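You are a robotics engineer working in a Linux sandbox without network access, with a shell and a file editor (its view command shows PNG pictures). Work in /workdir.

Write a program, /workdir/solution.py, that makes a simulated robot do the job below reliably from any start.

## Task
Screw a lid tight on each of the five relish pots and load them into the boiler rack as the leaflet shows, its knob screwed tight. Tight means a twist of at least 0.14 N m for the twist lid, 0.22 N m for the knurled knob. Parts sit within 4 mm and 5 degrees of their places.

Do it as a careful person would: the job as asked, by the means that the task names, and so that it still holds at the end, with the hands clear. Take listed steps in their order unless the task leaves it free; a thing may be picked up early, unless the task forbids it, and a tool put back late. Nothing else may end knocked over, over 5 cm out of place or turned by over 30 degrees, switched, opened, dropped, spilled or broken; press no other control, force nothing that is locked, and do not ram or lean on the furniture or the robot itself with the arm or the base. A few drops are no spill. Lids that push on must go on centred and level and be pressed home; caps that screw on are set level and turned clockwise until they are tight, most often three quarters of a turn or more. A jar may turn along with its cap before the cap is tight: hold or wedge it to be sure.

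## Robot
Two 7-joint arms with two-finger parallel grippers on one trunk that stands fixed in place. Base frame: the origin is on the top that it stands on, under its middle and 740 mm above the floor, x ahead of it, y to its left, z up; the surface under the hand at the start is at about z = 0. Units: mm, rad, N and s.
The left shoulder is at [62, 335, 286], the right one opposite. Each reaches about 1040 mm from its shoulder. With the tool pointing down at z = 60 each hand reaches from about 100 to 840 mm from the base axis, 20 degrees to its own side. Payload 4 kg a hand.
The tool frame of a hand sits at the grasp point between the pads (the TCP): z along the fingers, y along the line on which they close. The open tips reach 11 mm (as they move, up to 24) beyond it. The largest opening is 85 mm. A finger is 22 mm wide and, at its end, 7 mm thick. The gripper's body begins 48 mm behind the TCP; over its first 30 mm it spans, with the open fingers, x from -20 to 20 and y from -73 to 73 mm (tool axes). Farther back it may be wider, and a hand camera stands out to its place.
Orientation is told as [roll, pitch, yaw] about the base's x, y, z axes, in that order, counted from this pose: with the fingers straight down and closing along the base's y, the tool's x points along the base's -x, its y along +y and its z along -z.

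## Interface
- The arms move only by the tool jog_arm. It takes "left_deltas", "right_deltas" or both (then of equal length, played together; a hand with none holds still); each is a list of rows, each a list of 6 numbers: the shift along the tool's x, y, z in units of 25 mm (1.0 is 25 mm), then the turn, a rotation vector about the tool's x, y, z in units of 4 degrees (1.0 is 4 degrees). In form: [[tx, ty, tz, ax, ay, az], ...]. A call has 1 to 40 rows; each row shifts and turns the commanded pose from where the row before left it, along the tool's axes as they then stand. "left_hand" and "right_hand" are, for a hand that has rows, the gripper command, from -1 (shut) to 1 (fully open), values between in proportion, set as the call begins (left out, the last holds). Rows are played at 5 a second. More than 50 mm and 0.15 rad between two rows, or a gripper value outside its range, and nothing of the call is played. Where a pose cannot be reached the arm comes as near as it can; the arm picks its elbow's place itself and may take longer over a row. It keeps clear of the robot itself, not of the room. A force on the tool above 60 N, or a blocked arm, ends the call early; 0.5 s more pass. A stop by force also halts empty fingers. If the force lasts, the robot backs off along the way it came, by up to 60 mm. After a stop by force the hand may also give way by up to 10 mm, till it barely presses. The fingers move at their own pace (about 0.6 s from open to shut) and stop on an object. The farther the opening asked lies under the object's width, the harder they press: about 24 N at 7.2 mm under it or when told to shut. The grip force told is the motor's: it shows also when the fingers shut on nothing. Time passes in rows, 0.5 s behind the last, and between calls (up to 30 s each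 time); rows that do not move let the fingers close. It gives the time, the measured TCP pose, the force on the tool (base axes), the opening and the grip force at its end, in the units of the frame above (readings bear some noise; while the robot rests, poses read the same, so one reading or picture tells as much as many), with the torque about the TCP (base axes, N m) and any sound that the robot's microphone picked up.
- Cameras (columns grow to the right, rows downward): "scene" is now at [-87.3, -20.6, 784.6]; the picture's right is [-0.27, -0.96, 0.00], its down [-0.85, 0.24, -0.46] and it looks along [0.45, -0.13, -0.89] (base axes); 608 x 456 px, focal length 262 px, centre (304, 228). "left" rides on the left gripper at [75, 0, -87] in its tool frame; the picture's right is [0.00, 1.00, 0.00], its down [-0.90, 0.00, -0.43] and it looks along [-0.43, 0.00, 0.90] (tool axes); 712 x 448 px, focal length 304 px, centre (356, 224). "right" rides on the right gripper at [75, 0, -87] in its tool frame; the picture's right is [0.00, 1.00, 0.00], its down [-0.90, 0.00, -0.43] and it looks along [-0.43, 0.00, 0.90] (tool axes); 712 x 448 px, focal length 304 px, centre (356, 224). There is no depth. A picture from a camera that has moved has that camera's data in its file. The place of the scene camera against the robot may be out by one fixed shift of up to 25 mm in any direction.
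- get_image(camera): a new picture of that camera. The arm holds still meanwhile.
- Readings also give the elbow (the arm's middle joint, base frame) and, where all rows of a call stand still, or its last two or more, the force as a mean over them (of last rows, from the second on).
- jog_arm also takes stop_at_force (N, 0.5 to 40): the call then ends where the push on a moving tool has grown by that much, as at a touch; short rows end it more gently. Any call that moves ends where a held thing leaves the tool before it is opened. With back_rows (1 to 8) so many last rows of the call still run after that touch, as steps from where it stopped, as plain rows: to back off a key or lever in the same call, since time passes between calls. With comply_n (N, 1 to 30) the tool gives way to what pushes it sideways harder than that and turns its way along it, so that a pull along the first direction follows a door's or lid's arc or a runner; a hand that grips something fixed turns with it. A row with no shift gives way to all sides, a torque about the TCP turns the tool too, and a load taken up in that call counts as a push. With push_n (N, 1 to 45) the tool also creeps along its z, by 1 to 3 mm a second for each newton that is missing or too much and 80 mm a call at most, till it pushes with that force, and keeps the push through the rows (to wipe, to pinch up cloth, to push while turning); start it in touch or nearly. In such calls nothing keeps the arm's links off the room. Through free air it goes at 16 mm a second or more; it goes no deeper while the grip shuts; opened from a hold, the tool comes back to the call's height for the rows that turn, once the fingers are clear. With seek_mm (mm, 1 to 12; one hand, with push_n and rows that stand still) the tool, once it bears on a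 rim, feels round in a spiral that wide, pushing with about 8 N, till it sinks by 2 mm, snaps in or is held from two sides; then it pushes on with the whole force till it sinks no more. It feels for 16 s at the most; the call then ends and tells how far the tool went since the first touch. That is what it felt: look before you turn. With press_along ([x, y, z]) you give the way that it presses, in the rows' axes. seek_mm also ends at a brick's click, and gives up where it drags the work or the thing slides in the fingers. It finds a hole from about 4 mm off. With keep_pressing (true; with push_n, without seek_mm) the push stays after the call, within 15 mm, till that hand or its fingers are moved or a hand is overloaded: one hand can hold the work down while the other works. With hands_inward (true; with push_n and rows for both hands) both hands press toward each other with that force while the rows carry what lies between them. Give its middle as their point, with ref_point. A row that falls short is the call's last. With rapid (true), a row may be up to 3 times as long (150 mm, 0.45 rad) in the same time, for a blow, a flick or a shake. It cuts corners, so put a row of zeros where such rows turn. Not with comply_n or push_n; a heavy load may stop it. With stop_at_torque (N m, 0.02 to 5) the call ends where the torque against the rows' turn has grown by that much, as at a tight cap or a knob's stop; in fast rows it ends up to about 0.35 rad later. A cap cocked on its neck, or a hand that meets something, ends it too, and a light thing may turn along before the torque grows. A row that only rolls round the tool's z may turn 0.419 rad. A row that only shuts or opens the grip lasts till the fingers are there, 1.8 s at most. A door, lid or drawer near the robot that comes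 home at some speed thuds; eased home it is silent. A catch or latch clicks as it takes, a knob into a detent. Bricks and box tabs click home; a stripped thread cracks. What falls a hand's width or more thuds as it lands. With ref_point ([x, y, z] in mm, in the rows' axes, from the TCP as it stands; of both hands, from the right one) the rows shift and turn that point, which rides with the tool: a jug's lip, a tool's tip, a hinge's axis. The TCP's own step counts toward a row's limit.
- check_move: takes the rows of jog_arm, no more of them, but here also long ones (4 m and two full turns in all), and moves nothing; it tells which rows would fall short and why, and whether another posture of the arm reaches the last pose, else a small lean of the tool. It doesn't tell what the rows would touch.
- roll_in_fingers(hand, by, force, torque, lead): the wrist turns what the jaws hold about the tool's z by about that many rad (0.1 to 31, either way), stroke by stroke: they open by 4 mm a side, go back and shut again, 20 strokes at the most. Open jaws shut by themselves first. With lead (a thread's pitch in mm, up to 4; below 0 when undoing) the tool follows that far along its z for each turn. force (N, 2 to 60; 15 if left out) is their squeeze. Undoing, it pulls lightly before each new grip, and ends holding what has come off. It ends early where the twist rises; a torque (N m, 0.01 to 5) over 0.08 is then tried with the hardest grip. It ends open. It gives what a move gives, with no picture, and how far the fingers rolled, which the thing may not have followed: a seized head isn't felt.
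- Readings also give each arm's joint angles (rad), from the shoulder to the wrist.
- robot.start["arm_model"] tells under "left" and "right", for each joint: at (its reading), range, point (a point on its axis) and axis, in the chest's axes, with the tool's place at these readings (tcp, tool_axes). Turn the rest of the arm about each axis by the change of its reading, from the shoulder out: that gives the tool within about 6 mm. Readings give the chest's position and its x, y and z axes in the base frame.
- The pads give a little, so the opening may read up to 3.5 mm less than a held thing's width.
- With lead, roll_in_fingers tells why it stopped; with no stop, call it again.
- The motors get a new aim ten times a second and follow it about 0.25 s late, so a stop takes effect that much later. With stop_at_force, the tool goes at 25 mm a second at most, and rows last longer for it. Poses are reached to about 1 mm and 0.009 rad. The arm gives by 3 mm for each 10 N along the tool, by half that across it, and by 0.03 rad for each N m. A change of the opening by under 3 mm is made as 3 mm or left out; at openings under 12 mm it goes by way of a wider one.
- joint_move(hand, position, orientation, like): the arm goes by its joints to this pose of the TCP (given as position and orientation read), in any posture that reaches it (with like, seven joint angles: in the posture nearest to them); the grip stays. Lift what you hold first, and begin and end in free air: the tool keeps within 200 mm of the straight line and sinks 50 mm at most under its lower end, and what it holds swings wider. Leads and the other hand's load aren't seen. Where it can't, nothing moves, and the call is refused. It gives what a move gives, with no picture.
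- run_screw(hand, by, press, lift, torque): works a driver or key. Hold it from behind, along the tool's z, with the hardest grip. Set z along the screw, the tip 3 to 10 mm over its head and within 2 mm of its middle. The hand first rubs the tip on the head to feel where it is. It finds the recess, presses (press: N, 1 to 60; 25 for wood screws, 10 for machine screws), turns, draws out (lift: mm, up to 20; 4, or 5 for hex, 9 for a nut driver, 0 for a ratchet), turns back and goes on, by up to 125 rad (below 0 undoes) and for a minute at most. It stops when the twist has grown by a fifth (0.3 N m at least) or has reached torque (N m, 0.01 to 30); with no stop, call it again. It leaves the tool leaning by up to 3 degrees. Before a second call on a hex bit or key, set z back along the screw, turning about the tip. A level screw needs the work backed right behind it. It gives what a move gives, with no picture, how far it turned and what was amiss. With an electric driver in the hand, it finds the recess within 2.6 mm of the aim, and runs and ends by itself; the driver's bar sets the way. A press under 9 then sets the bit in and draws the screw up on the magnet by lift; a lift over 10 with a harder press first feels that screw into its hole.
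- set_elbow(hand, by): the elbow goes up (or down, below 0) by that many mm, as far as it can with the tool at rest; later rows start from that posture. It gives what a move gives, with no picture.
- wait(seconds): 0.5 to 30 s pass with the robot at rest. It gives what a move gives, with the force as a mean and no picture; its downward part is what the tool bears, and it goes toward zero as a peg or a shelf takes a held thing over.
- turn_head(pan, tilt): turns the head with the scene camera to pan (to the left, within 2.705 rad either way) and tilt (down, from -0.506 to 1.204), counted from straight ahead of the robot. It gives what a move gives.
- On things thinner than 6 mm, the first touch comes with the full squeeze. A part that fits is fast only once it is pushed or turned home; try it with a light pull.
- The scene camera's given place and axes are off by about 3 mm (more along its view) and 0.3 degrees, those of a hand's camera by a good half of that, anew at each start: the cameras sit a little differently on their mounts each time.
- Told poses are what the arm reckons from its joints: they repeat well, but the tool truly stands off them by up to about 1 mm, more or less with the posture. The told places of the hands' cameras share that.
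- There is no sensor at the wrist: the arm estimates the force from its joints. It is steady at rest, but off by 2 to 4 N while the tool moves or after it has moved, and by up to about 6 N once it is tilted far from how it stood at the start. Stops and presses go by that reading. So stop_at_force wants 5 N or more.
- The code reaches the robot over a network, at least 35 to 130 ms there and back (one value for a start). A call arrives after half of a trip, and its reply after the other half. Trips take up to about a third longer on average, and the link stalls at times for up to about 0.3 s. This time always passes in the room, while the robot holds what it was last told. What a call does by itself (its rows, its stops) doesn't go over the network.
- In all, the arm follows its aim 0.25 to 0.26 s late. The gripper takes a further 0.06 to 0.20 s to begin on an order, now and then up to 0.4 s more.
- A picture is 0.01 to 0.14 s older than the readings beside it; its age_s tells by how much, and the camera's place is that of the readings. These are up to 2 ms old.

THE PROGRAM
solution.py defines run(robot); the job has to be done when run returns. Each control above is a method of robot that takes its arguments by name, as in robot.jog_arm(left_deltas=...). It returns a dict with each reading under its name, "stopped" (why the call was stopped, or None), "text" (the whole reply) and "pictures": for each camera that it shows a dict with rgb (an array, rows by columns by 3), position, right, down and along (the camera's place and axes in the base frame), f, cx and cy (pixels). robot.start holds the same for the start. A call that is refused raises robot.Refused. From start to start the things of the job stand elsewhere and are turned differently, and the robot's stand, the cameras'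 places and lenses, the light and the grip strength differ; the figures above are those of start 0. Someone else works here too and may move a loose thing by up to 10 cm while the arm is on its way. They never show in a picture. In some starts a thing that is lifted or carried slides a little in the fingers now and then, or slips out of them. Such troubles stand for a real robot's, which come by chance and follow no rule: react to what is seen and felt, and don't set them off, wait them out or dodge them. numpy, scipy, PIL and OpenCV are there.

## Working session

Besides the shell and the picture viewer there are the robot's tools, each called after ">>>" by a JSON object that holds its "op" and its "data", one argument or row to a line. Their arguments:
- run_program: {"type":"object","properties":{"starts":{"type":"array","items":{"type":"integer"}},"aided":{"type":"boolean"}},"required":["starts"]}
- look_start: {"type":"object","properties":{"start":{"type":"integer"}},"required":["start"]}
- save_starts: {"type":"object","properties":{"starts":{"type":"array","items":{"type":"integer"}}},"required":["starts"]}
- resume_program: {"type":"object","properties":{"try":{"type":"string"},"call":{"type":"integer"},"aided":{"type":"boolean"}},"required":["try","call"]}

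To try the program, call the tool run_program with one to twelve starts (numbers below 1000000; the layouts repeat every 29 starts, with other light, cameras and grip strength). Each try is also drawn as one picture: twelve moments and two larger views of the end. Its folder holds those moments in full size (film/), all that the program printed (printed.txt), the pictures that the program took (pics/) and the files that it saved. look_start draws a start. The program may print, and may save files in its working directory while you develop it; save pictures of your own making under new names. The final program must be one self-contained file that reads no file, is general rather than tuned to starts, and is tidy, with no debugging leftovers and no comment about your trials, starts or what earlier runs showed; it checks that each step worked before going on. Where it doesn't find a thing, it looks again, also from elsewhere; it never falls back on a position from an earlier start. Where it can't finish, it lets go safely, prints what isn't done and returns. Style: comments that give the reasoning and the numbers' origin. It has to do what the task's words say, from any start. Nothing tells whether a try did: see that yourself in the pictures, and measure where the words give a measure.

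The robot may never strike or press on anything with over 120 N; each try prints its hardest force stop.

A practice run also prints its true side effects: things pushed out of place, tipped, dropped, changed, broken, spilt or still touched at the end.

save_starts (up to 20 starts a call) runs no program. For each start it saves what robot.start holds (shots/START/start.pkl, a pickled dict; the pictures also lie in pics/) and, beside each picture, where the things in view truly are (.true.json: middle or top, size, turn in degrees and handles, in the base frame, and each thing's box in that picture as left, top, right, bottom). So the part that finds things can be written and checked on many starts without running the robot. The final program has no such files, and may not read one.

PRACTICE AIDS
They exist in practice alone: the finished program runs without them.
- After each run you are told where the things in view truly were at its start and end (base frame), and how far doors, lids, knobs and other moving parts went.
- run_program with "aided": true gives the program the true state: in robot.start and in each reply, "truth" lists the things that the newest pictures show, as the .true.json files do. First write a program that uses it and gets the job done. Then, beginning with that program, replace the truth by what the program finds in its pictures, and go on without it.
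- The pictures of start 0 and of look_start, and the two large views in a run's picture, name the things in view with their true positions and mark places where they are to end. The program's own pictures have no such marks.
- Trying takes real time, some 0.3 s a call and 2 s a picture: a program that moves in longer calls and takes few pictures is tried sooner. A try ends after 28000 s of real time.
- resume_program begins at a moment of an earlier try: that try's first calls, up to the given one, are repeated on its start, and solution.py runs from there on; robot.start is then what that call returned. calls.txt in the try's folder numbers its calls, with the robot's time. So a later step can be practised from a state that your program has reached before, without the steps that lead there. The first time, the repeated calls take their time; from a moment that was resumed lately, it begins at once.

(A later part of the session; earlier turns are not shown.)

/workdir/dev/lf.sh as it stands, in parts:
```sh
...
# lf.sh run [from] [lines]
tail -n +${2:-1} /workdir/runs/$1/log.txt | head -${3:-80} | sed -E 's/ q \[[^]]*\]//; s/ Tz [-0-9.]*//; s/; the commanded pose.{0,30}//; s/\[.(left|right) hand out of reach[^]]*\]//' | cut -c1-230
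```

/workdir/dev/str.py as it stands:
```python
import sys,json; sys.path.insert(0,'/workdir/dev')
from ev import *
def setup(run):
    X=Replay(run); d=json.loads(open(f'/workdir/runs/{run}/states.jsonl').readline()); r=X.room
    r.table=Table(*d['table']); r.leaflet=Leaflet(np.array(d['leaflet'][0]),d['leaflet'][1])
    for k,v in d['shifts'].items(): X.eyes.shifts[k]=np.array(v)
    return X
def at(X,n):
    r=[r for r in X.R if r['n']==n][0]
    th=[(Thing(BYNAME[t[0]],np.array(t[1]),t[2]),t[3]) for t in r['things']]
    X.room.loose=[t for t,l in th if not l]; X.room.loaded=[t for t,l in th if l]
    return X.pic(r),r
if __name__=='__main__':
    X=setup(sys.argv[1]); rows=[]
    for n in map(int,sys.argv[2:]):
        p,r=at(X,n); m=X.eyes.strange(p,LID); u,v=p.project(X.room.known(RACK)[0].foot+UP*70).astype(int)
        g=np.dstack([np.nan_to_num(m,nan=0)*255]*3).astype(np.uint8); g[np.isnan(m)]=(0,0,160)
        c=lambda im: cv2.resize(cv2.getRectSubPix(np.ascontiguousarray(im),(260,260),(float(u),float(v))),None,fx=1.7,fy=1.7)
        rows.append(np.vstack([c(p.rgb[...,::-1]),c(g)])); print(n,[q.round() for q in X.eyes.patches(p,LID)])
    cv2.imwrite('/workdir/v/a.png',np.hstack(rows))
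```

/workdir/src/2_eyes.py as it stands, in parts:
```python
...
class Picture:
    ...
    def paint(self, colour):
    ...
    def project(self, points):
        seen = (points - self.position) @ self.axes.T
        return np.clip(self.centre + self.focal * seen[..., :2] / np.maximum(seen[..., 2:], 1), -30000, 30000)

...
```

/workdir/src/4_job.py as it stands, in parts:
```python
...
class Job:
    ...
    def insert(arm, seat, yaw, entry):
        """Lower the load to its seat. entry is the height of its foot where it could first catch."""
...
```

>>> {"op": "run_program", "data": {
  "starts": [200,201,202,203,204,205,206,207,208,209,210,211],
  "aided": true
}}

```text
start 200: the program ran to its end; ended at 1112 s after 613 calls; force stops 0; side effects: none; picture: runs/040_start200/film.png
truly, at the start (base frame, mm): boiler rack middle [300.0, 180.0, 52.0], turned -90.0 degrees; ring divider middle [435.0, -210.0, 26.0], turned -99.0 degrees; relish pot middle [161.0, 329.0, 34.0], turned 148.0 degrees; relish pot middle [366.0, 410.0, 34.0], turned -87.0 degrees; relish pot middle [253.0, 355.0, 34.0], turned 150.0 degrees; clamp disc middle [375.0, 586.0, 9.0], turned 179.0 degrees; twist lid middle [221.0, -100.0, 6.0], turned -54.0 degrees; twist lid middle [473.0, 43.0, 6.0], turned -110.0 degrees; twist lid middle [303.0, -13.0, 6.0], turned 166.0 degrees; twist lid middle [143.0, 237.0, 6.0], turned -98.0 degrees; twist lid middle [179.0, 1.0, 6.0], turned -136.0 degrees; knurled knob middle [443.0, -64.0, 17.0], turned 65.0 degrees; leaflet middle [630.0, 172.0, 133.0], turned -91.0 degrees
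truly, at the end (base frame, mm): boiler rack middle [300.0, 180.0, 52.0], turned -90.0 degrees; ring divider middle [299.0, 175.0, 30.0], turned -18.0 degrees; relish pot middle [245.0, 180.0, 38.0], turned 169.0 degrees; relish pot middle [283.0, 128.0, 38.0], turned -178.0 degrees; relish pot middle [345.0, 147.0, 38.0], turned 57.0 degrees; relish pot middle [283.0, 233.0, 38.0], turned 85.0 degrees; relish pot middle [347.0, 213.0, 38.0], turned 150.0 degrees; clamp disc middle [300.0, 180.0, 84.0], turned 108.0 degrees; twist lid middle [347.0, 213.0, 69.0], turned -148.0 degrees; twist lid middle [345.0, 147.0, 69.0], turned -175.0 degrees; twist lid middle [245.0, 180.0, 69.0], turned 130.0 degrees; twist lid middle [283.0, 233.0, 69.0], turned -52.0 degrees; twist lid middle [283.0, 128.0, 69.0], turned 151.0 degrees; knurled knob middle [300.0, 180.0, 110.0], turned 179.0 degrees; leaflet middle [529.0, -730.0, 133.0], turned -90.0 degrees
The rack is loaded.

start 201: the program ran to its end; ended at 1150 s after 649 calls; force stops 0; side effects: none; picture: runs/040_start201/film.png
truly, at the start (base frame, mm): boiler rack middle [275.0, -17.0, 52.0], turned -97.0 degrees; ring divider middle [444.0, -432.0, 26.0], turned 129.0 degrees; relish pot middle [382.0, 208.0, 34.0], turned -89.0 degrees; relish pot middle [263.0, 148.0, 34.0], turned -80.0 degrees; relish pot middle [160.0, 308.0, 34.0], turned 108.0 degrees; relish pot middle [294.0, 292.0, 34.0], turned 100.0 degrees; relish pot middle [495.0, 245.0, 34.0], turned -122.0 degrees; clamp disc middle [465.0, 392.0, 9.0], turned 25.0 degrees; twist lid middle [225.0, -339.0, 6.0], turned 179.0 degrees; twist lid middle [149.0, -273.0, 6.0], turned -85.0 degrees; twist lid middle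 [263.0, -180.0, 6.0], turned -108.0 degrees; twist lid middle [400.0, -199.0, 6.0], turned -76.0 degrees; twist lid middle [96.0, -73.0, 6.0], turned -108.0 degrees; knurled knob middle [431.0, -109.0, 17.0], turned 165.0 degrees; leaflet middle [638.0, -30.0, 133.0], turned -94.0 degrees
truly, at the end (base frame, mm): boiler rack middle [276.0, -17.0, 52.0], turned -98.0 degrees; ring divider middle [275.0, -11.0, 30.0], turned -170.0 degrees; relish pot middle [221.0, -8.0, 38.0], turned -43.0 degrees; relish pot middle [266.0, 39.0, 38.0], turned -103.0 degrees; relish pot middle [325.0, 11.0, 38.0], turned 127.0 degrees; relish pot middle [252.0, -66.0, 38.0], turned 3.0 degrees; relish pot middle [315.0, -55.0, 38.0], turned 61.0 degrees; clamp disc middle [276.0, -17.0, 84.0], turned -42.0 degrees; twist lid middle [325.0, 11.0, 69.0], turned 107.0 degrees; twist lid middle [315.0, -55.0, 69.0], turned 43.0 degrees; twist lid middle [266.0, 39.0, 69.0], turned -129.0 degrees; twist lid middle [252.0, -66.0, 69.0], turned -125.0 degrees; twist lid middle [221.0, -8.0, 69.0], turned 96.0 degrees; knurled knob middle [276.0, -17.0, 110.0], turned -104.0 degrees
The rack is loaded.

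start 202: the program ran to its end; ended at 2224 s after 1390 calls; force stops 0; side effects: none; picture: runs/040_start202/film.png
truly, at the start (base frame, mm): boiler rack middle [501.0, -41.0, 52.0], turned 88.0 degrees; ring divider middle [906.0, -132.0, 26.0], turned 82.0 degrees; relish pot middle [260.0, -31.0, 34.0], turned -88.0 degrees; relish pot middle [353.0, -131.0, 34.0], turned -66.0 degrees; relish pot middle [266.0, -227.0, 34.0], turned 124.0 degrees; relish pot middle [377.0, -280.0, 34.0], turned -56.0 degrees; relish pot middle [183.0, 78.0, 34.0], turned -180.0 degrees; clamp disc middle [114.0, -198.0, 9.0], turned 92.0 degrees; twist lid middle [628.0, -379.0, 6.0], turned 91.0 degrees; twist lid middle [778.0, 90.0, 6.0], turned 45.0 degrees; twist lid middle [479.0, -235.0, 6.0], turned -116.0 degrees; twist lid middle [676.0, -125.0, 6.0], turned -72.0 degrees; twist lid middle [672.0, -21.0, 6.0], turned -45.0 degrees; knurled knob middle [663.0, -216.0, 17.0], turned 15.0 degrees; leaflet middle [478.0, 205.0, 133.0], turned -6.0 degrees
truly, at the end (base frame, mm): boiler rack middle [501.0, -41.0, 52.0], turned 88.0 degrees; ring divider middle [497.0, -38.0, 30.0], turned -128.0 degrees; relish pot middle [216.0, 10.0, 27.0], turned -135.0 degrees; relish pot middle [521.0, 13.0, 38.0], turned -30.0 degrees; relish pot middle [454.0, -72.0, 38.0], turned 131.0 degrees; relish pot middle [458.0, -6.0, 38.0], turned -103.0 degrees; relish pot middle [516.0, -95.0, 38.0], turned -148.0 degrees; clamp disc middle [114.0, -198.0, 9.0], turned 92.0 degrees; twist lid middle [628.0, -379.0, 6.0], turned 91.0 degrees; twist lid middle [778.0, 90.0, 6.0], turned 45.0 degrees; twist lid middle [479.0, -235.0, 6.0], turned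 -116.0 degrees; twist lid middle [676.0, -125.0, 6.0], turned -72.0 degrees; twist lid middle [672.0, -21.0, 6.0], turned -45.0 degrees; knurled knob middle [663.0, -216.0, 17.0], turned 15.0 degrees; leaflet middle [478.0, 205.0, 133.0], turned -6.0 degrees
seating a pot: the right arm stopped in row 6 (right hand): the held thing left the tool; the commanded pose is now the measured one
fetching the pots: no pot is in sight
fetching the pots: no pot is in sight
fetching the pots: no pot is in sight
fetching the pots: no pot is in sight
fetching the pots: no pot is in sight
fetching the pots: no pot is in sight
fetching the pots: no pot is in sight
fetching the pots: no pot is in sight
Not done: fetching the pots, setting the lids, setting the disc, setting the knob, tightening the knob

start 203: the program ran to its end; ended at 1172 s after 620 calls; force stops 0; side effects: none; picture: runs/040_start203/film.png
truly, at the start (base frame, mm): boiler rack middle [322.0, -142.0, 52.0], turned 90.0 degrees; ring divider middle [282.0, -618.0, 26.0], turned -124.0 degrees; relish pot middle [56.0, 117.0, 34.0], turned 158.0 degrees; relish pot middle [192.0, 95.0, 34.0], turned -95.0 degrees; relish pot middle [216.0, 6.0, 34.0], turned -175.0 degrees; relish pot middle [364.0, 52.0, 34.0], turned 19.0 degrees; relish pot middle [399.0, 172.0, 34.0], turned 111.0 degrees; clamp disc middle [244.0, 269.0, 9.0], turned 6.0 degrees; twist lid middle [165.0, -186.0, 6.0], turned 83.0 degrees; twist lid middle [374.0, -323.0, 6.0], turned -80.0 degrees; twist lid middle [84.0, -219.0, 6.0], turned 166.0 degrees; twist lid middle [248.0, -360.0, 6.0], turned 116.0 degrees; knurled knob middle [376.0, -448.0, 17.0], turned 135.0 degrees; leaflet middle [559.0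, -184.0, 133.0], turned -96.0 degrees
truly, at the end (base frame, mm): boiler rack middle [322.0, -141.0, 52.0], turned 90.0 degrees; ring divider middle [318.0, -144.0, 30.0], turned -54.0 degrees; relish pot middle [380.0, -141.0, 38.0], turned 77.0 degrees; relish pot middle [277.0, -173.0, 38.0], turned -117.0 degrees; relish pot middle [340.0, -88.0, 38.0], turned -147.0 degrees; relish pot middle [278.0, -108.0, 38.0], turned -48.0 degrees; relish pot middle [340.0, -193.0, 38.0], turned 73.0 degrees; clamp disc middle [322.0, -142.0, 84.0], turned -31.0 degrees; twist lid middle [380.0, -141.0, 69.0], turned -31.0 degrees; twist lid middle [340.0, -88.0, 69.0], turned 63.0 degrees; twist lid middle [278.0, -108.0, 69.0], turned -180.0 degrees; twist lid middle [340.0, -193.0, 69.0], turned 15.0 degrees; twist lid middle [277.0, -173.0, 69.0], turned -18.0 degrees; knurled knob middle [322.0, -141.0, 110.0], turned -77.0 degrees; pressing board middle [370.0, 700.0, 15.0], turned -98.0 degrees
The rack is loaded.

start 204: the program ran to its end; ended at 1012 s after 538 calls; force stops 9, the hardest at 90 N; side effects: sk rack plate is still touched; sk rack knob is still touched; picture: runs/040_start204/film.png
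truly, at the start (base frame, mm): boiler rack middle [360.0, 132.0, 52.0], turned 83.0 degrees; ring divider middle [324.0, -335.0, 26.0], turned -90.0 degrees; relish pot middle [340.0, 318.0, 34.0], turned 168.0 degrees; relish pot middle [443.0, 281.0, 34.0], turned -91.0 degrees; relish pot middle [223.0, 601.0, 34.0], turned -98.0 degrees; relish pot middle [445.0, 402.0, 34.0], turned 46.0 degrees; relish pot middle [149.0, 206.0, 34.0], turned 81.0 degrees; clamp disc middle [430.0, 548.0, 9.0], turned -165.0 degrees; twist lid middle [257.0, -192.0, 6.0], turned -165.0 degrees; twist lid middle [124.0, -204.0, 6.0], turned 109.0 degrees; twist lid middle [151.0, -89.0, 6.0], turned 141.0 degrees; twist lid middle [260.0, -80.0, 6.0], turned -126.0 degrees; twist lid middle [413.0, -71.0, 6.0], turned -90.0 degrees; knurled knob middle [160.0, 112.0, 17.0], turned -71.0 degrees; leaflet middle [633.0, 117.0, 133.0], turned -105.0 degrees
truly, at the end (base frame, mm): boiler rack middle [186.0, 97.0, 52.0], turned -3.0 degrees; ring divider middle [183.0, 101.0, 30.0], turned -148.0 degrees; relish pot middle [222.0, 139.0, 38.0], turned 55.0 degrees; relish pot middle [182.0, 41.0, 38.0], turned 114.0 degrees; relish pot middle [132.0, 82.0, 38.0], turned -120.0 degrees; relish pot middle [157.0, 142.0, 38.0], turned 85.0 degrees; clamp disc middle [186.0, 97.0, 84.0], turned 41.0 degrees; twist lid middle [132.0, 82.0, 69.0], turned 98.0 degrees; twist lid middle [182.0, 41.0, 69.0], turned -87.0 degrees; twist lid middle [157.0, 142.0, 69.0], turned -23.0 degrees; twist lid middle [222.0, 139.0, 69.0], turned 83.0 degrees; twist lid middle [237.0, 75.0, 69.0], turned 126.0 degrees; knurled knob middle [173.0, 96.0, 112.0], turned -44.0 degrees
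setting the knob: the knob does not go down to its seat
clearing up: the right arm stopped in row 20 (right hand): the force on the tool passed its limit at 60 N (the readings are from after the stop); the commanded pose is now the measured one
clearing up: the right arm stopped in row 7 (right hand): the force on the tool passed its limit at 75 N (the readings are from after the stop); the commanded pose is now the measured one
clearing up: the right arm stopped in row 7 (right hand): the force on the tool passed its limit at 70 N (the readings are from after the stop); the commanded pose is now the measured one
clearing up: the right arm stopped in row 7 (right hand): the force on the tool passed its limit at 87 N (the readings are from after the stop); the commanded pose is now the measured one
clearing up: the right arm stopped in row 7 (right hand): the force on the tool passed its limit at 90 N (the readings are from after the stop); the commanded pose is now the measured one
clearing up: the right arm stopped in row 7 (right hand): the force on the tool passed its limit at 81 N (the readings are from after the stop); the commanded pose is now the measured one
clearing up: the right arm stopped in row 7 (right hand): the force on the tool passed its limit at 67 N (the readings are from after the stop); the commanded pose is now the measured one
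clearing up: the right arm stopped in row 7 (right hand): the force on the tool passed its limit at 67 N (the readings are from after the stop); the commanded pose is now the measured one
drawing back: the right arm stopped in row 8 (right hand): the force on the tool passed its limit at 76 N (the readings are from after the stop); the commanded pose is now the measured one
Not done: clearing up, retrieving a part, seating a pot, setting the knob, tightening the knob

start 205: the program ran to its end; ended at 1269 s after 741 calls; force stops 0; side effects: none; picture: runs/040_start205/film.png
truly, at the start (base frame, mm): boiler rack middle [530.0, 50.0, 52.0], turned 180.0 degrees; ring divider middle [144.0, 145.0, 26.0], turned 90.0 degrees; relish pot middle [763.0, 295.0, 34.0], turned 140.0 degrees; relish pot middle [644.0, 207.0, 34.0], turned 14.0 degrees; relish pot middle [957.0, 224.0, 34.0], turned 8.0 degrees; relish pot middle [729.0, -119.0, 34.0], turned -17.0 degrees; relish pot middle [787.0, 56.0, 34.0], turned -83.0 degrees; clamp disc middle [964.0, -162.0, 9.0], turned 158.0 degrees; twist lid middle [505.0, 249.0, 6.0], turned -118.0 degrees; twist lid middle [457.0, -92.0, 6.0], turned 75.0 degrees; twist lid middle [591.0, -111.0, 6.0], turned -69.0 degrees; twist lid middle [272.0, 166.0, 6.0], turned 100.0 degrees; twist lid middle [192.0, -134.0, 6.0], turned -101.0 degrees; knurled knob middle [292.0, 42.0, 17.0], turned -90.0 degrees; leaflet middle [460.0, -266.0, 133.0], turned 179.0 degrees
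truly, at the end (base frame, mm): boiler rack middle [530.0, 51.0, 52.0], turned 180.0 degrees; ring divider middle [534.0, 46.0, 30.0], turned 36.0 degrees; relish pot middle [478.0, 69.0, 38.0], turned 141.0 degrees; relish pot middle [565.0, 6.0, 38.0], turned -16.0 degrees; relish pot middle [498.0, 4.0, 38.0], turned -136.0 degrees; relish pot middle [531.0, 108.0, 38.0], turned 72.0 degrees; relish pot middle [584.0, 69.0, 38.0], turned -34.0 degrees; clamp disc middle [531.0, 51.0, 84.0], turned 167.0 degrees; twist lid middle [531.0, 108.0, 69.0], turned 169.0 degrees; twist lid middle [565.0, 6.0, 69.0], turned -20.0 degrees; twist lid middle [584.0, 69.0, 69.0], turned 168.0 degrees; twist lid middle [478.0, 69.0, 69.0], turned 40.0 degrees; twist lid middle [498.0, 4.0, 69.0], turned 66.0 degrees; knurled knob middle [530.0, 51.0, 110.0], turned -32.0 degrees; leaflet middle [460.0, -266.0, 133.0], turned 179.0 degrees
The rack is loaded.

start 206: the program ran to its end; ended at 1136 s after 665 calls; force stops 0; side effects: none; picture: runs/040_start206/film.png
truly, at the start (base frame, mm): boiler rack middle [470.0, -50.0, 52.0], turned 0.0 degrees; ring divider middle [868.0, -165.0, 26.0], turned -119.0 degrees; relish pot middle [418.0, -291.0, 34.0], turned -52.0 degrees; relish pot middle [534.0, -199.0, 34.0], turned 166.0 degrees; relish pot middle [207.0, -224.0, 34.0], turned -8.0 degrees; relish pot middle [307.0, -134.0, 34.0], turned 93.0 degrees; relish pot middle [291.0, 21.0, 34.0], turned 10.0 degrees; clamp disc middle [131.0, 108.0, 9.0], turned 2.0 degrees; twist lid middle [628.0, -273.0, 6.0], turned 20.0 degrees; twist lid middle [611.0, -101.0, 6.0], turned -85.0 degrees; twist lid middle [629.0, 11.0, 6.0],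 turned 57.0 degrees; twist lid middle [744.0, 1.0, 6.0], turned -12.0 degrees; twist lid middle [787.0, 92.0, 6.0], turned -176.0 degrees; knurled knob middle [494.0, 102.0, 17.0], turned -170.0 degrees; leaflet middle [447.0, 266.0, 133.0], turned -1.0 degrees
truly, at the end (base frame, mm): boiler rack middle [471.0, -51.0, 52.0], turned 0.0 degrees; ring divider middle [466.0, -53.0, 30.0], turned -75.0 degrees; relish pot middle [470.0, -108.0, 38.0], turned 44.0 degrees; relish pot middle [506.0, -7.0, 38.0], turned -143.0 degrees; relish pot middle [523.0, -72.0, 38.0], turned -52.0 degrees; relish pot middle [440.0, -5.0, 38.0], turned -172.0 degrees; relish pot middle [418.0, -67.0, 38.0], turned -18.0 degrees; clamp disc middle [470.0, -51.0, 84.0], turned 31.0 degrees; twist lid middle [418.0, -67.0, 69.0], turned -60.0 degrees; twist lid middle [506.0, -7.0, 69.0], turned -138.0 degrees; twist lid middle [440.0, -5.0, 69.0], turned -64.0 degrees; twist lid middle [470.0, -108.0, 69.0], turned -124.0 degrees; twist lid middle [523.0, -72.0, 69.0], turned 95.0 degrees; knurled knob middle [471.0, -51.0, 110.0], turned -93.0 degrees; leaflet middle [447.0, 266.0, 133.0], turned -1.0 degrees
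The rack is loaded.

start 207: the program ran to its end; ended at 1215 s after 680 calls; force stops 0; side effects: none; picture: runs/040_start207/film.png
truly, at the start (base frame, mm): boiler rack middle [493.0, -44.0, 52.0], turned -3.0 degrees; ring divider middle [885.0, -68.0, 26.0], turned 76.0 degrees; relish pot middle [331.0, -76.0, 34.0], turned -62.0 degrees; relish pot middle [195.0, -91.0, 34.0], turned -99.0 degrees; relish pot middle [341.0, 30.0, 34.0], turned 52.0 degrees; relish pot middle [335.0, -196.0, 34.0], turned 125.0 degrees; relish pot middle [97.0, -92.0, 34.0], turned 146.0 degrees; clamp disc middle [44.0, 136.0, 9.0], turned 85.0 degrees; twist lid middle [547.0, -288.0, 6.0], turned -51.0 degrees; twist lid middle [615.0, -192.0, 6.0], turned 113.0 degrees; twist lid middle [657.0, -88.0, 6.0], turned -161.0 degrees; twist lid middle [684.0, -280.0, 6.0], turned 103.0 degrees; twist lid middle [701.0, -4.0, 6.0], turned -178.0 degrees; knurled knob middle [682.0, 133.0, 17.0], turned 22.0 degrees; leaflet middle [413.0, 255.0, 133.0], turned 15.0 degrees
truly, at the end (base frame, mm): boiler rack middle [493.0, -42.0, 52.0], turned -3.0 degrees; ring divider middle [492.0, -47.0, 30.0], turned -2.0 degrees; relish pot middle [526.0, 3.0, 38.0], turned -23.0 degrees; relish pot middle [489.0, -96.0, 38.0], turned -60.0 degrees; relish pot middle [460.0, 5.0, 38.0], turned 136.0 degrees; relish pot middle [438.0, -55.0, 38.0], turned 140.0 degrees; relish pot middle [546.0, -60.0, 38.0], turned 75.0 degrees; clamp disc middle [492.0, -41.0, 84.0], turned 26.0 degrees; twist lid middle [489.0, -96.0, 69.0], turned -148.0 degrees; twist lid middle [460.0, 5.0, 69.0], turned 46.0 degrees; twist lid middle [526.0, 3.0, 69.0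], turned 156.0 degrees; twist lid middle [546.0, -60.0, 69.0], turned 83.0 degrees; twist lid middle [438.0, -55.0, 69.0], turned 97.0 degrees; knurled knob middle [493.0, -42.0, 110.0], turned 90.0 degrees; leaflet middle [413.0, 255.0, 133.0], turned 15.0 degrees
The rack is loaded.

start 208: the program ran to its end; ended at 1135 s after 624 calls; force stops 0; side effects: none; picture: runs/040_start208/film.png
truly, at the start (base frame, mm): boiler rack middle [262.0, -22.0, 52.0], turned -89.0 degrees; ring divider middle [139.0, -496.0, 26.0], turned -107.0 degrees; relish pot middle [14.0, 104.0, 34.0], turned -132.0 degrees; relish pot middle [160.0, 209.0, 34.0], turned -73.0 degrees; relish pot middle [246.0, 245.0, 34.0], turned -16.0 degrees; relish pot middle [104.0, 84.0, 34.0], turned -67.0 degrees; relish pot middle [271.0, 121.0, 34.0], turned 89.0 degrees; clamp disc middle [401.0, 356.0, 9.0], turned 27.0 degrees; twist lid middle [84.0, -148.0, 6.0], turned -74.0 degrees; twist lid middle [82.0, -57.0, 6.0], turned -175.0 degrees; twist lid middle [402.0, -64.0, 6.0], turned -82.0 degrees; twist lid middle [270.0, -183.0, 6.0], turned 127.0 degrees; twist lid middle [366.0, -209.0, 6.0], turned 168.0 degrees; knurled knob middle [308.0, -285.0, 17.0], turned 75.0 degrees; leaflet middle [559.0, -47.0, 133.0], turned -87.0 degrees
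truly, at the end (base frame, mm): boiler rack middle [262.0, -22.0, 52.0], turned -89.0 degrees; ring divider middle [262.0, -28.0, 30.0], turned -17.0 degrees; relish pot middle [308.0, 11.0, 38.0], turned 1.0 degrees; relish pot middle [248.0, -77.0, 38.0], turned -45.0 degrees; relish pot middle [310.0, -53.0, 38.0], turned -114.0 degrees; relish pot middle [208.0, -23.0, 38.0], turned 32.0 degrees; relish pot middle [246.0, 30.0, 38.0], turned 67.0 degrees; clamp disc middle [262.0, -23.0, 84.0], turned -38.0 degrees; twist lid middle [308.0, 11.0, 69.0], turned 52.0 degrees; twist lid middle [248.0, -77.0, 69.0], turned 86.0 degrees; twist lid middle [246.0, 30.0, 69.0], turned 167.0 degrees; twist lid middle [208.0, -23.0, 69.0], turned 103.0 degrees; twist lid middle [310.0, -53.0, 69.0], turned 112.0 degrees; knurled knob middle [262.0, -22.0, 110.0], turned -150.0 degrees
The rack is loaded.

start 209: the program ran to its end; ended at 1155 s after 609 calls; force stops 0; side effects: none; picture: runs/040_start209/film.png
truly, at the start (base frame, mm): boiler rack middle [529.0, 246.0, 52.0], turned 2.0 degrees; ring divider middle [123.0, 184.0, 26.0], turned 178.0 degrees; relish pot middle [597.0, 70.0, 34.0], turned 75.0 degrees; relish pot middle [695.0, 274.0, 34.0], turned -6.0 degrees; relish pot middle [806.0, 313.0, 34.0], turned -173.0 degrees; relish pot middle [693.0, 125.0, 34.0], turned 158.0 degrees; relish pot middle [965.0, 306.0, 34.0], turned -68.0 degrees; clamp disc middle [947.0, 72.0, 9.0], turned 155.0 degrees; twist lid middle [332.0, 370.0, 6.0], turned -164.0 degrees; twist lid middle [359.0, 16.0, 6.0], turned 68.0 degrees; twist lid middle [350.0, 165.0, 6.0], turned -171.0 degrees; twist lid middle [452.0, 392.0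, 6.0], turned -171.0 degrees; twist lid middle [478.0, 35.0, 6.0], turned 56.0 degrees; knurled knob middle [268.0, 122.0, 17.0], turned -163.0 degrees; leaflet middle [626.0, -161.0, 133.0], turned 176.0 degrees
truly, at the end (base frame, mm): boiler rack middle [532.0, 246.0, 52.0], turned 2.0 degrees; ring divider middle [530.0, 250.0, 30.0], turned -142.0 degrees; relish pot middle [499.0, 290.0, 38.0], turned 61.0 degrees; relish pot middle [564.0, 291.0, 38.0], turned 76.0 degrees; relish pot middle [536.0, 190.0, 38.0], turned 116.0 degrees; relish pot middle [481.0, 227.0, 38.0], turned -145.0 degrees; clamp disc middle [533.0, 246.0, 84.0], turned 157.0 degrees; twist lid middle [536.0, 190.0, 69.0], turned 103.0 degrees; twist lid middle [587.0, 231.0, 69.0], turned 19.0 degrees; twist lid middle [499.0, 290.0, 69.0], turned 170.0 degrees; twist lid middle [564.0, 291.0, 69.0], turned 67.0 degrees; twist lid middle [481.0, 227.0, 69.0], turned 32.0 degrees; knurled knob middle [532.0, 246.0, 110.0], turned -42.0 degrees; leaflet middle [626.0, -161.0, 133.0], turned 176.0 degrees
The rack is loaded.

start 210: the program ran to its end; ended at 1190 s after 633 calls; force stops 0; side effects: none; picture: runs/040_start210/film.png
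truly, at the start (base frame, mm): boiler rack middle [337.0, -141.0, 52.0], turned -84.0 degrees; ring divider middle [416.0, -551.0, 26.0], turned -165.0 degrees; relish pot middle [323.0, 163.0, 34.0], turned 148.0 degrees; relish pot middle [367.0, 43.0, 34.0], turned -8.0 degrees; relish pot middle [91.0, 231.0, 34.0], turned -114.0 degrees; relish pot middle [141.0, 23.0, 34.0], turned 9.0 degrees; relish pot middle [191.0, 137.0, 34.0], turned 142.0 degrees; clamp disc middle [358.0, 302.0, 9.0], turned 0.0 degrees; twist lid middle [258.0, -461.0, 6.0], turned -102.0 degrees; twist lid middle [191.0, -328.0, 6.0], turned -124.0 degrees; twist lid middle [273.0, -323.0, 6.0], turned -87.0 degrees; twist lid middle [101.0, -128.0, 6.0], turned 161.0 degrees; twist lid middle [358.0, -332.0, 6.0], turned 161.0 degrees; knurled knob middle [493.0, -375.0, 17.0], turned 7.0 degrees; leaflet middle [605.0, -99.0, 133.0], turned -82.0 degrees
truly, at the end (base frame, mm): boiler rack middle [337.0, -140.0, 52.0], turned -84.0 degrees; ring divider middle [332.0, -140.0, 30.0], turned -84.0 degrees; relish pot middle [326.0, -195.0, 38.0], turned 100.0 degrees; relish pot middle [316.0, -88.0, 38.0], turned 72.0 degrees; relish pot middle [381.0, -102.0, 38.0], turned -31.0 degrees; relish pot middle [283.0, -144.0, 38.0], turned -20.0 degrees; relish pot middle [388.0, -168.0, 38.0], turned -172.0 degrees; clamp disc middle [338.0, -140.0, 84.0], turned -54.0 degrees; twist lid middle [381.0, -102.0, 69.0], turned -103.0 degrees; twist lid middle [388.0, -168.0, 69.0], turned -175.0 degrees; twist lid middle [283.0, -144.0, 69.0], turned 158.0 degrees; twist lid middle [326.0, -195.0, 69.0], turned 155.0 degrees; twist lid middle [316.0, -88.0, 69.0], turned 100.0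 degrees; knurled knob middle [337.0, -140.0, 110.0], turned 144.0 degrees
The rack is loaded.

start 211: the program ran to its end; ended at 1150 s after 634 calls; force stops 0; side effects: none; picture: runs/040_start211/film.png
truly, at the start (base frame, mm): boiler rack middle [204.0, 7.0, 52.0], turned -2.0 degrees; ring divider middle [440.0, -408.0, 26.0], turned 120.0 degrees; relish pot middle [396.0, 246.0, 34.0], turned -94.0 degrees; relish pot middle [297.0, 236.0, 34.0], turned -32.0 degrees; relish pot middle [279.0, 335.0, 34.0], turned 173.0 degrees; relish pot middle [416.0, 121.0, 34.0], turned -123.0 degrees; relish pot middle [140.0, 208.0, 34.0], turned -31.0 degrees; clamp disc middle [443.0, 407.0, 9.0], turned -114.0 degrees; twist lid middle [406.0, -2.0, 6.0], turned 143.0 degrees; twist lid middle [152.0, -298.0, 6.0], turned -95.0 degrees; twist lid middle [243.0, -430.0, 6.0], turned -175.0 degrees; twist lid middle [313.0, -204.0, 6.0], turned 8.0 degrees; twist lid middle [124.0, -174.0, 6.0], turned -148.0 degrees; knurled knob middle [247.0, -266.0, 17.0], turned 4.0 degrees; leaflet middle [633.0, 16.0, 133.0], turned -92.0 degrees
truly, at the end (base frame, mm): boiler rack middle [204.0, 7.0, 52.0], turned -2.0 degrees; ring divider middle [202.0, 12.0, 30.0], turned -145.0 degrees; relish pot middle [259.0, -10.0, 38.0], turned -89.0 degrees; relish pot middle [203.0, -47.0, 38.0], turned -86.0 degrees; relish pot middle [239.0, 52.0, 38.0], turned 55.0 degrees; relish pot middle [151.0, -9.0, 38.0], turned 107.0 degrees; relish pot middle [174.0, 53.0, 38.0], turned -16.0 degrees; clamp disc middle [205.0, 7.0, 84.0], turned 168.0 degrees; twist lid middle [174.0, 53.0, 69.0], turned 46.0 degrees; twist lid middle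 [259.0, -10.0, 69.0], turned -142.0 degrees; twist lid middle [239.0, 52.0, 69.0], turned 178.0 degrees; twist lid middle [203.0, -47.0, 69.0], turned -11.0 degrees; twist lid middle [151.0, -9.0, 69.0], turned 97.0 degrees; knurled knob middle [204.0, 7.0, 110.0], turned 110.0 degrees
setting the lids: the right arm stopped in row 4 (right hand): the held thing left the tool; the commanded pose is now the measured one
The rack is loaded.
```

```bash
cd /workdir; S='s/; the commanded pose.{0,30}//; s/ q \[[^]]*\]//; s/stopped in row//; s/\(right hand\): the force on the tool//'; n=$(grep -n "===== setting the knob" runs/040_start204/log.txt | head -1 | cut -d: -f1); tail -n +$n runs/040_start204/log.txt | head -42 | sed -E "$S" | cut -c1-330
```

```text
===== setting the knob call 485 real 1349 cpu 49
487 894.1 l  ob/fetch/pick/travel/park/take_way dz-215 a-58  [404.9, 490.5, 398.7] F [0.4, 0.1, -0.8] Tz 0.0 w 42.4 0.1   
489 900.6 r  et_knob/fetch/pick/travel/take_way dz232 a-102  [162.3, 112.9, 164.6] F [0.1, 0.4, -1.6] Tz -0.24 w 85.2 0.1   
490 PIC right set_knob/fetch/pick/look
    MEAS knob True like 1.67 moved [-2.1, 0.4] err [-0.4, 0.9, 0.0] yaw -71.0 tilt 0.0
491 902.6 r  set_knob/fetch/pick/go dz95 a0 {'right_hand': 0.22} [159.8, 112.3, 69.9] F [0.6, 0.4, 0.5] Tz -0.17 w 52.4 0.0   K(160,112,0 y-71 t0)
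492 PIC right set_knob/fetch/pick/look
    MEAS knob True like 1.77 moved [-0.5, 0.6] err [-0.9, 1.5, 0.0] yaw -71.0 tilt 0.0
493 905.4 r  set_knob/fetch/pick/take_hold/feel dz32 a0 {'stop_at_force': 7} [159.5, 112.1, 37.8] F [0.4, -0.1, -0.6] Tz -0.15 w 52.4 0.1   K(160,112,0 y-71 t0)
494 907.3 r  set_knob/fetch/pick/take_hold/grip dz0 a0 {'right_hand': -1.0} [159.5, 112.4, 38.2] F [1.8, 1.0, 0.2] Tz -0.2 w 35.2 42.3   K(159,112,0 y-70 t0)
495 908.9 r  set_knob/fetch/pick/go dz-15 a0  [159.3, 112.6, 53.0] F [0.6, 0.5, -3.0] Tz -0.31 w 35.2 42.3   K(159,112,15 y-70 t0)
497 914.4 r  set_knob/bring/travel/take_way dz-142 a-92  [362.7, 130.7, 195.2] F [-0.8, 0.2, -0.9] Tz -0.05 w 35.2 42.3   
498 915.8 r set_e b/bring/travel/take_way/lift_elbow dz0 a0 {'by': 300} [362.5, 130.8, 195.3] F [0.2, 0.7, -1.9] Tz -0.29 w 35.2 43.0  ['right hand out of reach, approached as far as the arm can: row 1'] 
499 PIC right set_knob/bring/look_at_rack/look
    LOAD knob True slid [-3.5, 0.7, 9.9] err [-5.6, 0.5, 10.0] yaw 21.0 tilt 0.0
    RACK True [0.29, 0.29] moved [-1.7, 0.4] err [0.6, -0.9, 0.0] yaw 83.0 tilt 0.0
500 917.7 r  set_knob/insert/go dz57 a-0  [365.7, 130.2, 141.2] F [-1.2, 0.3, 5.5] Tz -0.14 w 35.2 42.5   R(361,132,0 y83 t0) V(356,129,4 y-62 t0) D(361,131,75 y131 t0) K(367,131,103 y22 t1)
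501 918.9 r  set_knob/insert/go dz3 a0  [365.8, 130.7, 141.1] F [2.1, -1.9, 11.0] Tz -0.14 w 35.2 42.0   R(360,132,0 y83 t0) V(356,129,4 y-62 t0) D(361,131,75 y131 t0) K(367,131,103 y22 t0)
502 920.1 r  set_knob/insert/go dz3 a0  [365.7, 130.6, 141.1] F [2.9, -1.7, 13.9] Tz -0.14 w 35.2 42.2   R(360,132,0 y83 t0) V(356,129,4 y-62 t0) D(361,131,75 y131 t0) K(367,131,103 y22 t0)
503 921.2 r  set_knob/insert/go dz3 a0  [365.6, 130.6, 141.1] F [3.4, -2.8, 18.4] Tz -0.14 w 35.2 42.1   R(360,132,0 y83 t0) V(356,129,4 y-62 t0) D(361,131,75 y131 t0) K(367,131,103 y22 t0)
504 922.6 r  set_knob/insert/feel dz15 a-0 {'stop_at_force': 7} [365.5, 130.6, 141.1] F [0.5, -0.1, -0.3] Tz -0.15 w 35.2 42.4 STOP  4  changed by as much as was asked356,129,4 y-62 t0) D(361,131,75 y131 t0) K(367,131,103 y22 t1)
505 934.2 r  set_knob/insert/press dz0 a0 {'push_n': 8, 'seek_mm': 3} [359.8, 131.5, 138.2] F [-0.2, -0.6, 1.6] Tz -0.21 w 35.2 42.9 STOP  5 (right hand): it sank and bears again, or is held from two sidest since the first touch: [-6.0, 0.8, -2.7]'] R(361,132,0 y83 t0) V(356,129,4 y-62 t0) D(361,131,75 y131 t0) K(361,132,101 y22
506 935.6 r  set_knob/insert/feel dz12 a-0 {'stop_at_force': 7} [359.8, 131.5, 138.2] F [0.6, -1.3, 1.9] Tz -0.2 w 35.2 42.1 STOP  4  changed by as much as was asked356,129,4 y-62 t0) D(361,131,75 y131 t0) K(361,132,101 y22 t0)
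507 952.7 r  set_knob/insert/press dz0 a0 {'push_n': 8, 'seek_mm': 4} [359.5, 131.5, 137.6] F [0.5, 0.2, 5.6] Tz -0.19 w 35.2 42.2  ['the right tool went since the first touch: [-0.3, -0.1, -0.6]'] R(360,132,0 y83 t0) V(356,129,4 y-62 t0) D(361,131,75 y131 t0) K(360,132,101 y20 t0)
508 954.0 r  set_knob/insert/feel dz12 a0 {'stop_at_force': 7} [359.6, 131.6, 137.7] F [0.2, 0.6, -0.6] Tz -0.21 w 35.2 41.8 STOP  3  changed by as much as was asked356,129,4 y-62 t0) D(361,131,75 y131 t0) K(360,132,101 y20 t0)
509 971.2 r  set_knob/insert/press dz0 a0 {'push_n': 8, 'seek_mm': 5} [359.9, 131.9, 137.1] F [0.3, 0.2, 9.4] Tz -0.14 w 35.2 41.9  ['the right tool went since the first touch: [0.3, 0.3, -0.6]'] R(360,132,0 y83 t0) V(356,129,4 y-62 t0) D(361,131,75 y131 t0) K(360,132,101 y19 t0)
510 972.6 r  set_knob/insert/feel dz11 a-0 {'stop_at_force': 7} [359.8, 131.7, 137.0] F [2.9, 2.7, 0.6] Tz -0.15 w 35.2 41.8 STOP  4  changed by as much as was asked356,129,4 y-62 t0) D(361,131,75 y131 t0) K(360,132,101 y19 t0)
>>> setting the knob: the knob does not go down to its seat
===== clearing up call 510 real 1508 cpu 51
511 974.8 r  recover/go dz-48 a-0  [358.6, 129.9, 185.2] F [-0.4, -0.7, -24.9] Tz -0.13 w 35.2 41.6   
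513 979.8 r  put_aside/put_down/travel/take_way dz139 a90  [173.6, 118.8, 116.0] F [1.2, -1.5, 0.7] Tz -0.3 w 37.2 39.6 STOP  20  passed its limit at 60 N (the readings are from after th ['stops so far: 1, the hardest at 60 N'] V(183,101,4 y-148 t0) K(175,117,80 y-52 t47)
>>> clearing up: the right arm  20  passed its limit at 60 N (the readings are from after the stop)
===== clearing up call 513 real 1527 cpu 52
514 982.2 r  recover/go dz-69 a0  [172.8, 117.8, 180.5] F [0.2, 0.7, -0.8] Tz -0.35 w 37.2 38.5  ['stops so far: 1, the hardest at 60 N'] 
515 983.4 r  recover/go dz-4 a0  [173.5, 118.7, 185.4] F [0.6, 0.5, -1.1] Tz -0.36 w 37.2 39.2  ['stops so far: 1, the hardest at 60 N'] 
517 985.8 r  put_aside/put_down/travel/take_way dz136 a0  [172.5, 100.6, 115.4] F [-0.8, -1.4, 2.6] Tz -0.16 w 36.8 38.0 STOP  7  passed its limit at 75 N (the readings are from after the ['stops so far: 2, the hardest at 75 N'] R(186,96,0 y-3 t0) V(183,101,4 y-148 t0) D(187,96,75 y43 t0) K(173,96,83 y-39 t65)
>>> clearing up: the right arm  7  passed its limit at 75 N (the readings are from after the stop)
===== clearing up call 517 real 1535 cpu 52
518 987.4 r  recover/go dz-70 a0  [172.5, 100.6, 184.7] F [-0.2, -1.3, -1.0] Tz -0.29 w 36.8 38.2  ['stops so far: 2, the hardest at 75 N'] 
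520 989.8 r  put_aside/put_down/travel/take_way dz137 a-1  [172.3, 100.3, 115.6] F [-0.9, -0.9, 5.6] Tz -0.05 w 36.8 37.9 STOP  7  passed its limit at 70 N (the readings are from after the ['stops so far: 3, the hardest at 75 N'] R(186,96,0 y-3 t0) V(183,101,4 y-148 t0) D(187,96,75 y43 t0) K(173,96,83 y-40 t65)
>>> clearing up: the right arm  7  passed its limit at 70 N (the readings are from after the stop)
===== clearing up call 520 real 1542 cpu 52
```

View /workdir/runs/040_start202/film.png

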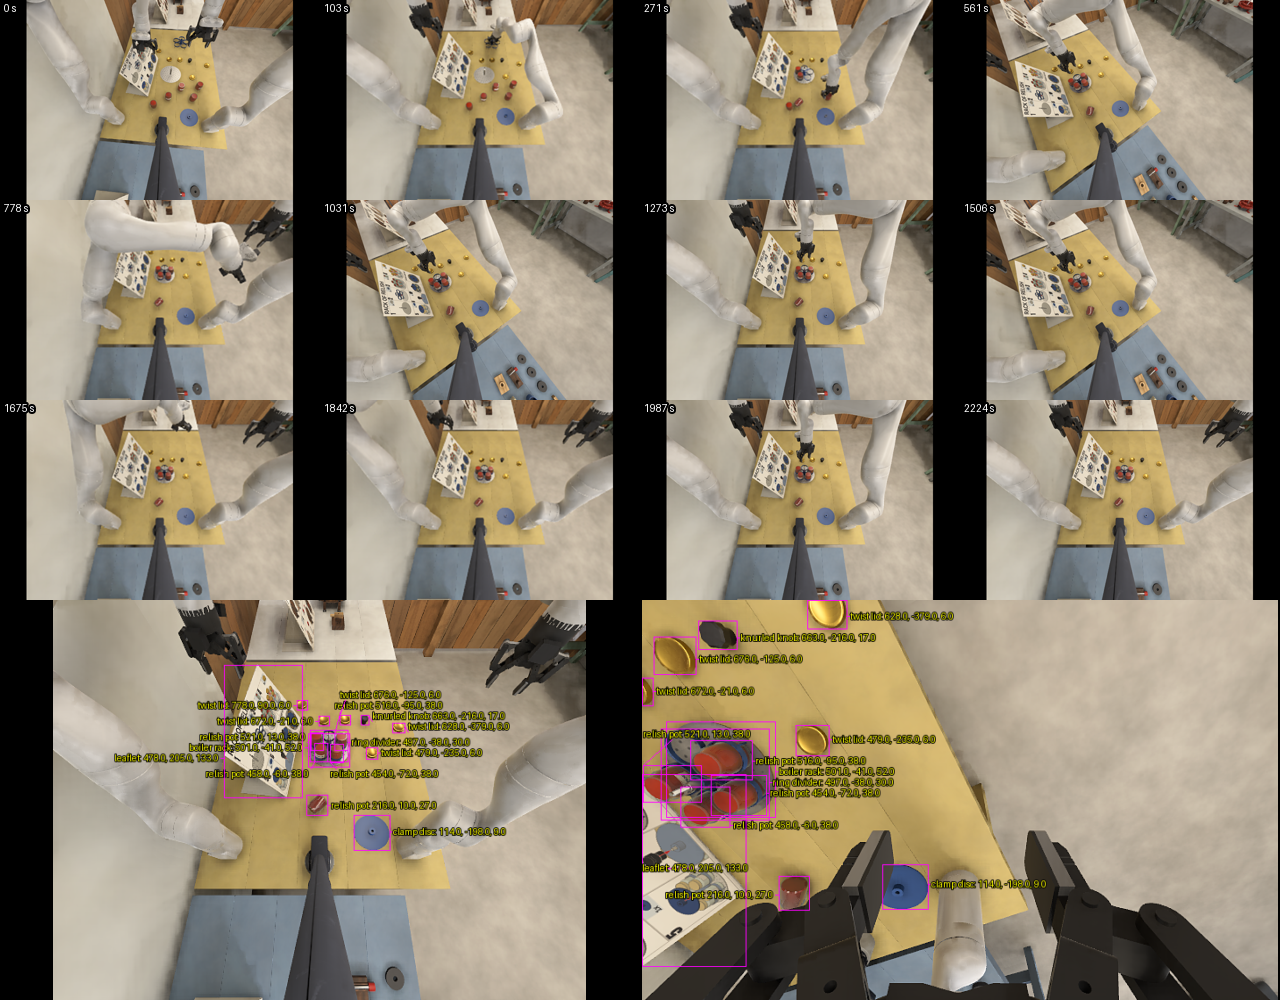

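```bash
cd /workdir && python - <<'E'
import sys; sys.path.insert(0,'dev')
from str import *
X=setup('040_start202'); c=[]
for r in X.R:
    if r['n']>150 and r['n']<400 and r['cam']!='scene':
        T=[t for t in r['truth'] if t['name']=='relish pot' and t['tilt']>60]
        if T: c.append((np.linalg.norm(np.array(r['position'])-T[0]['centre']),r['n'],T[0]))
c.sort(key=lambda x:x[0]); print([(int(d),n) for d,n,_ in c[:8]],c[0][2])
ims=[];ms=[]
for d,n,t in c[:3]:
    p,r=at(X,n); u,v=p.project(np.array(t['centre'],float))
    f=lambda im: cv2.resize(cv2.getRectSubPix(np.ascontiguousarray(im),(110,110),(float(u),float(v))),(300,300),interpolation=cv2.INTER_CUBIC)
    ims.append(f(p.rgb[...,::-1])); ms.append(f(np.uint8(np.dstack([p.paint('paper')*255]*3))))
X=setup('040_start204'); p,r=at(X,499)
ims.append(cv2.resize(p.rgb[200:440,236:476,::-1],(300,300))); ms.append(cv2.resize(np.uint8(np.dstack([p.paint('black')*255]*3))[200:440,236:476],(300,300)))
cv2.imwrite('v/a.png',np.vstack([np.hstack(ims),np.hstack(ms)]))
E
grep -h "LOAD" runs/02[4-9]_*/log.txt runs/03*_*/log.txt runs/040*/log.txt | grep -v "slid \[-\?0.0, -\?0.0, -\?0.0\]" | sed -E 's/ yaw [-0-9.]*//' | awk '{print}' | sort | cut -c10-110 | head -70; grep -h "LOAD" runs/02[4-9]_*/log.txt runs/03*_*/log.txt runs/040*/log.txt | wc -l
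```

```text
[(214, 163), (279, 159), (374, 177), (377, 169), (390, 156), (394, 279), (395, 151), (413, 372)] {'name': 'relish pot', 'centre': [216.0, 10.0, 27.0], 'size': [54.0, 54.0, 68.0], 'yaw': -135.0, 'tilt': 90, 'foot_top_z': [-11.0, 65.0]}
closed pot True slid [-0.1, 3.0, -0.9] err [-0.1, 0.6, -1.2] tilt 1.0
closed pot True slid [-0.1, 3.6, -1.7] err [0.1, 0.5, -1.2] tilt 1.0
closed pot True slid [-4.6, -1.6, -2.1] err [-2.3, -0.5, -0.5] tilt 2.0
closed pot True slid [0.2, -4.5, -6.0] err [-1.0, -6.6, -6.0] tilt 1.0
closed pot True slid [0.2, 1.3, -2.6] err [0.1, -0.7, -1.9] tilt 1.0
closed pot True slid [3.6, 4.6, 6.0] err [-0.7, 0.1, -0.1] tilt 1.0
divider True slid [0.2, 0.1, -6.4] err [-1.9, 0.2, -2.2] tilt 0.0
divider True slid [0.6, 0.4, -6.4] err [-0.7, -0.7, -1.8] tilt 0.0
knob True slid [-3.5, 0.7, 9.9] err [-5.6, 0.5, 10.0] tilt 0.0
lid True slid [-0.1, 0.5, -3.2] err [0.5, -0.4, 1.3] tilt 3.0
lid True slid [-0.2, 0.9, 7.9] err [-0.3, -0.2, 0.9] tilt 180.0
lid True slid [-0.3, -1.7, 4.7] err [-0.2, -1.7, -0.4] tilt 2.0
lid True slid [-1.5, 0.2, 5.6] err [-0.4, -0.7, -0.9] tilt 1.0
lid True slid [-2.2, -1.4, -6.2] err [-2.5, -2.0, -1.2] tilt 4.0
lid True slid [-2.3, -4.3, -2.2] err [-0.6, -3.3, -1.4] tilt 1.0
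lid True slid [0.0, -0.2, 5.4] err [-1.1, -0.0, 1.6] tilt 179.0
pot True slid [-0.0, 0.7, -4.3] err [0.5, 0.3, 1.1] tilt 0.0
pot True slid [-0.1, 2.2, -3.8] err [0.1, 1.9, -3.6] tilt 0.0
pot True slid [-0.8, 0.6, -8.8] err [-1.0, 0.6, -2.5] tilt 0.0
pot True slid [-2.5, 0.9, -5.8] err [-0.6, -0.0, -1.6] tilt 0.0
1126
```

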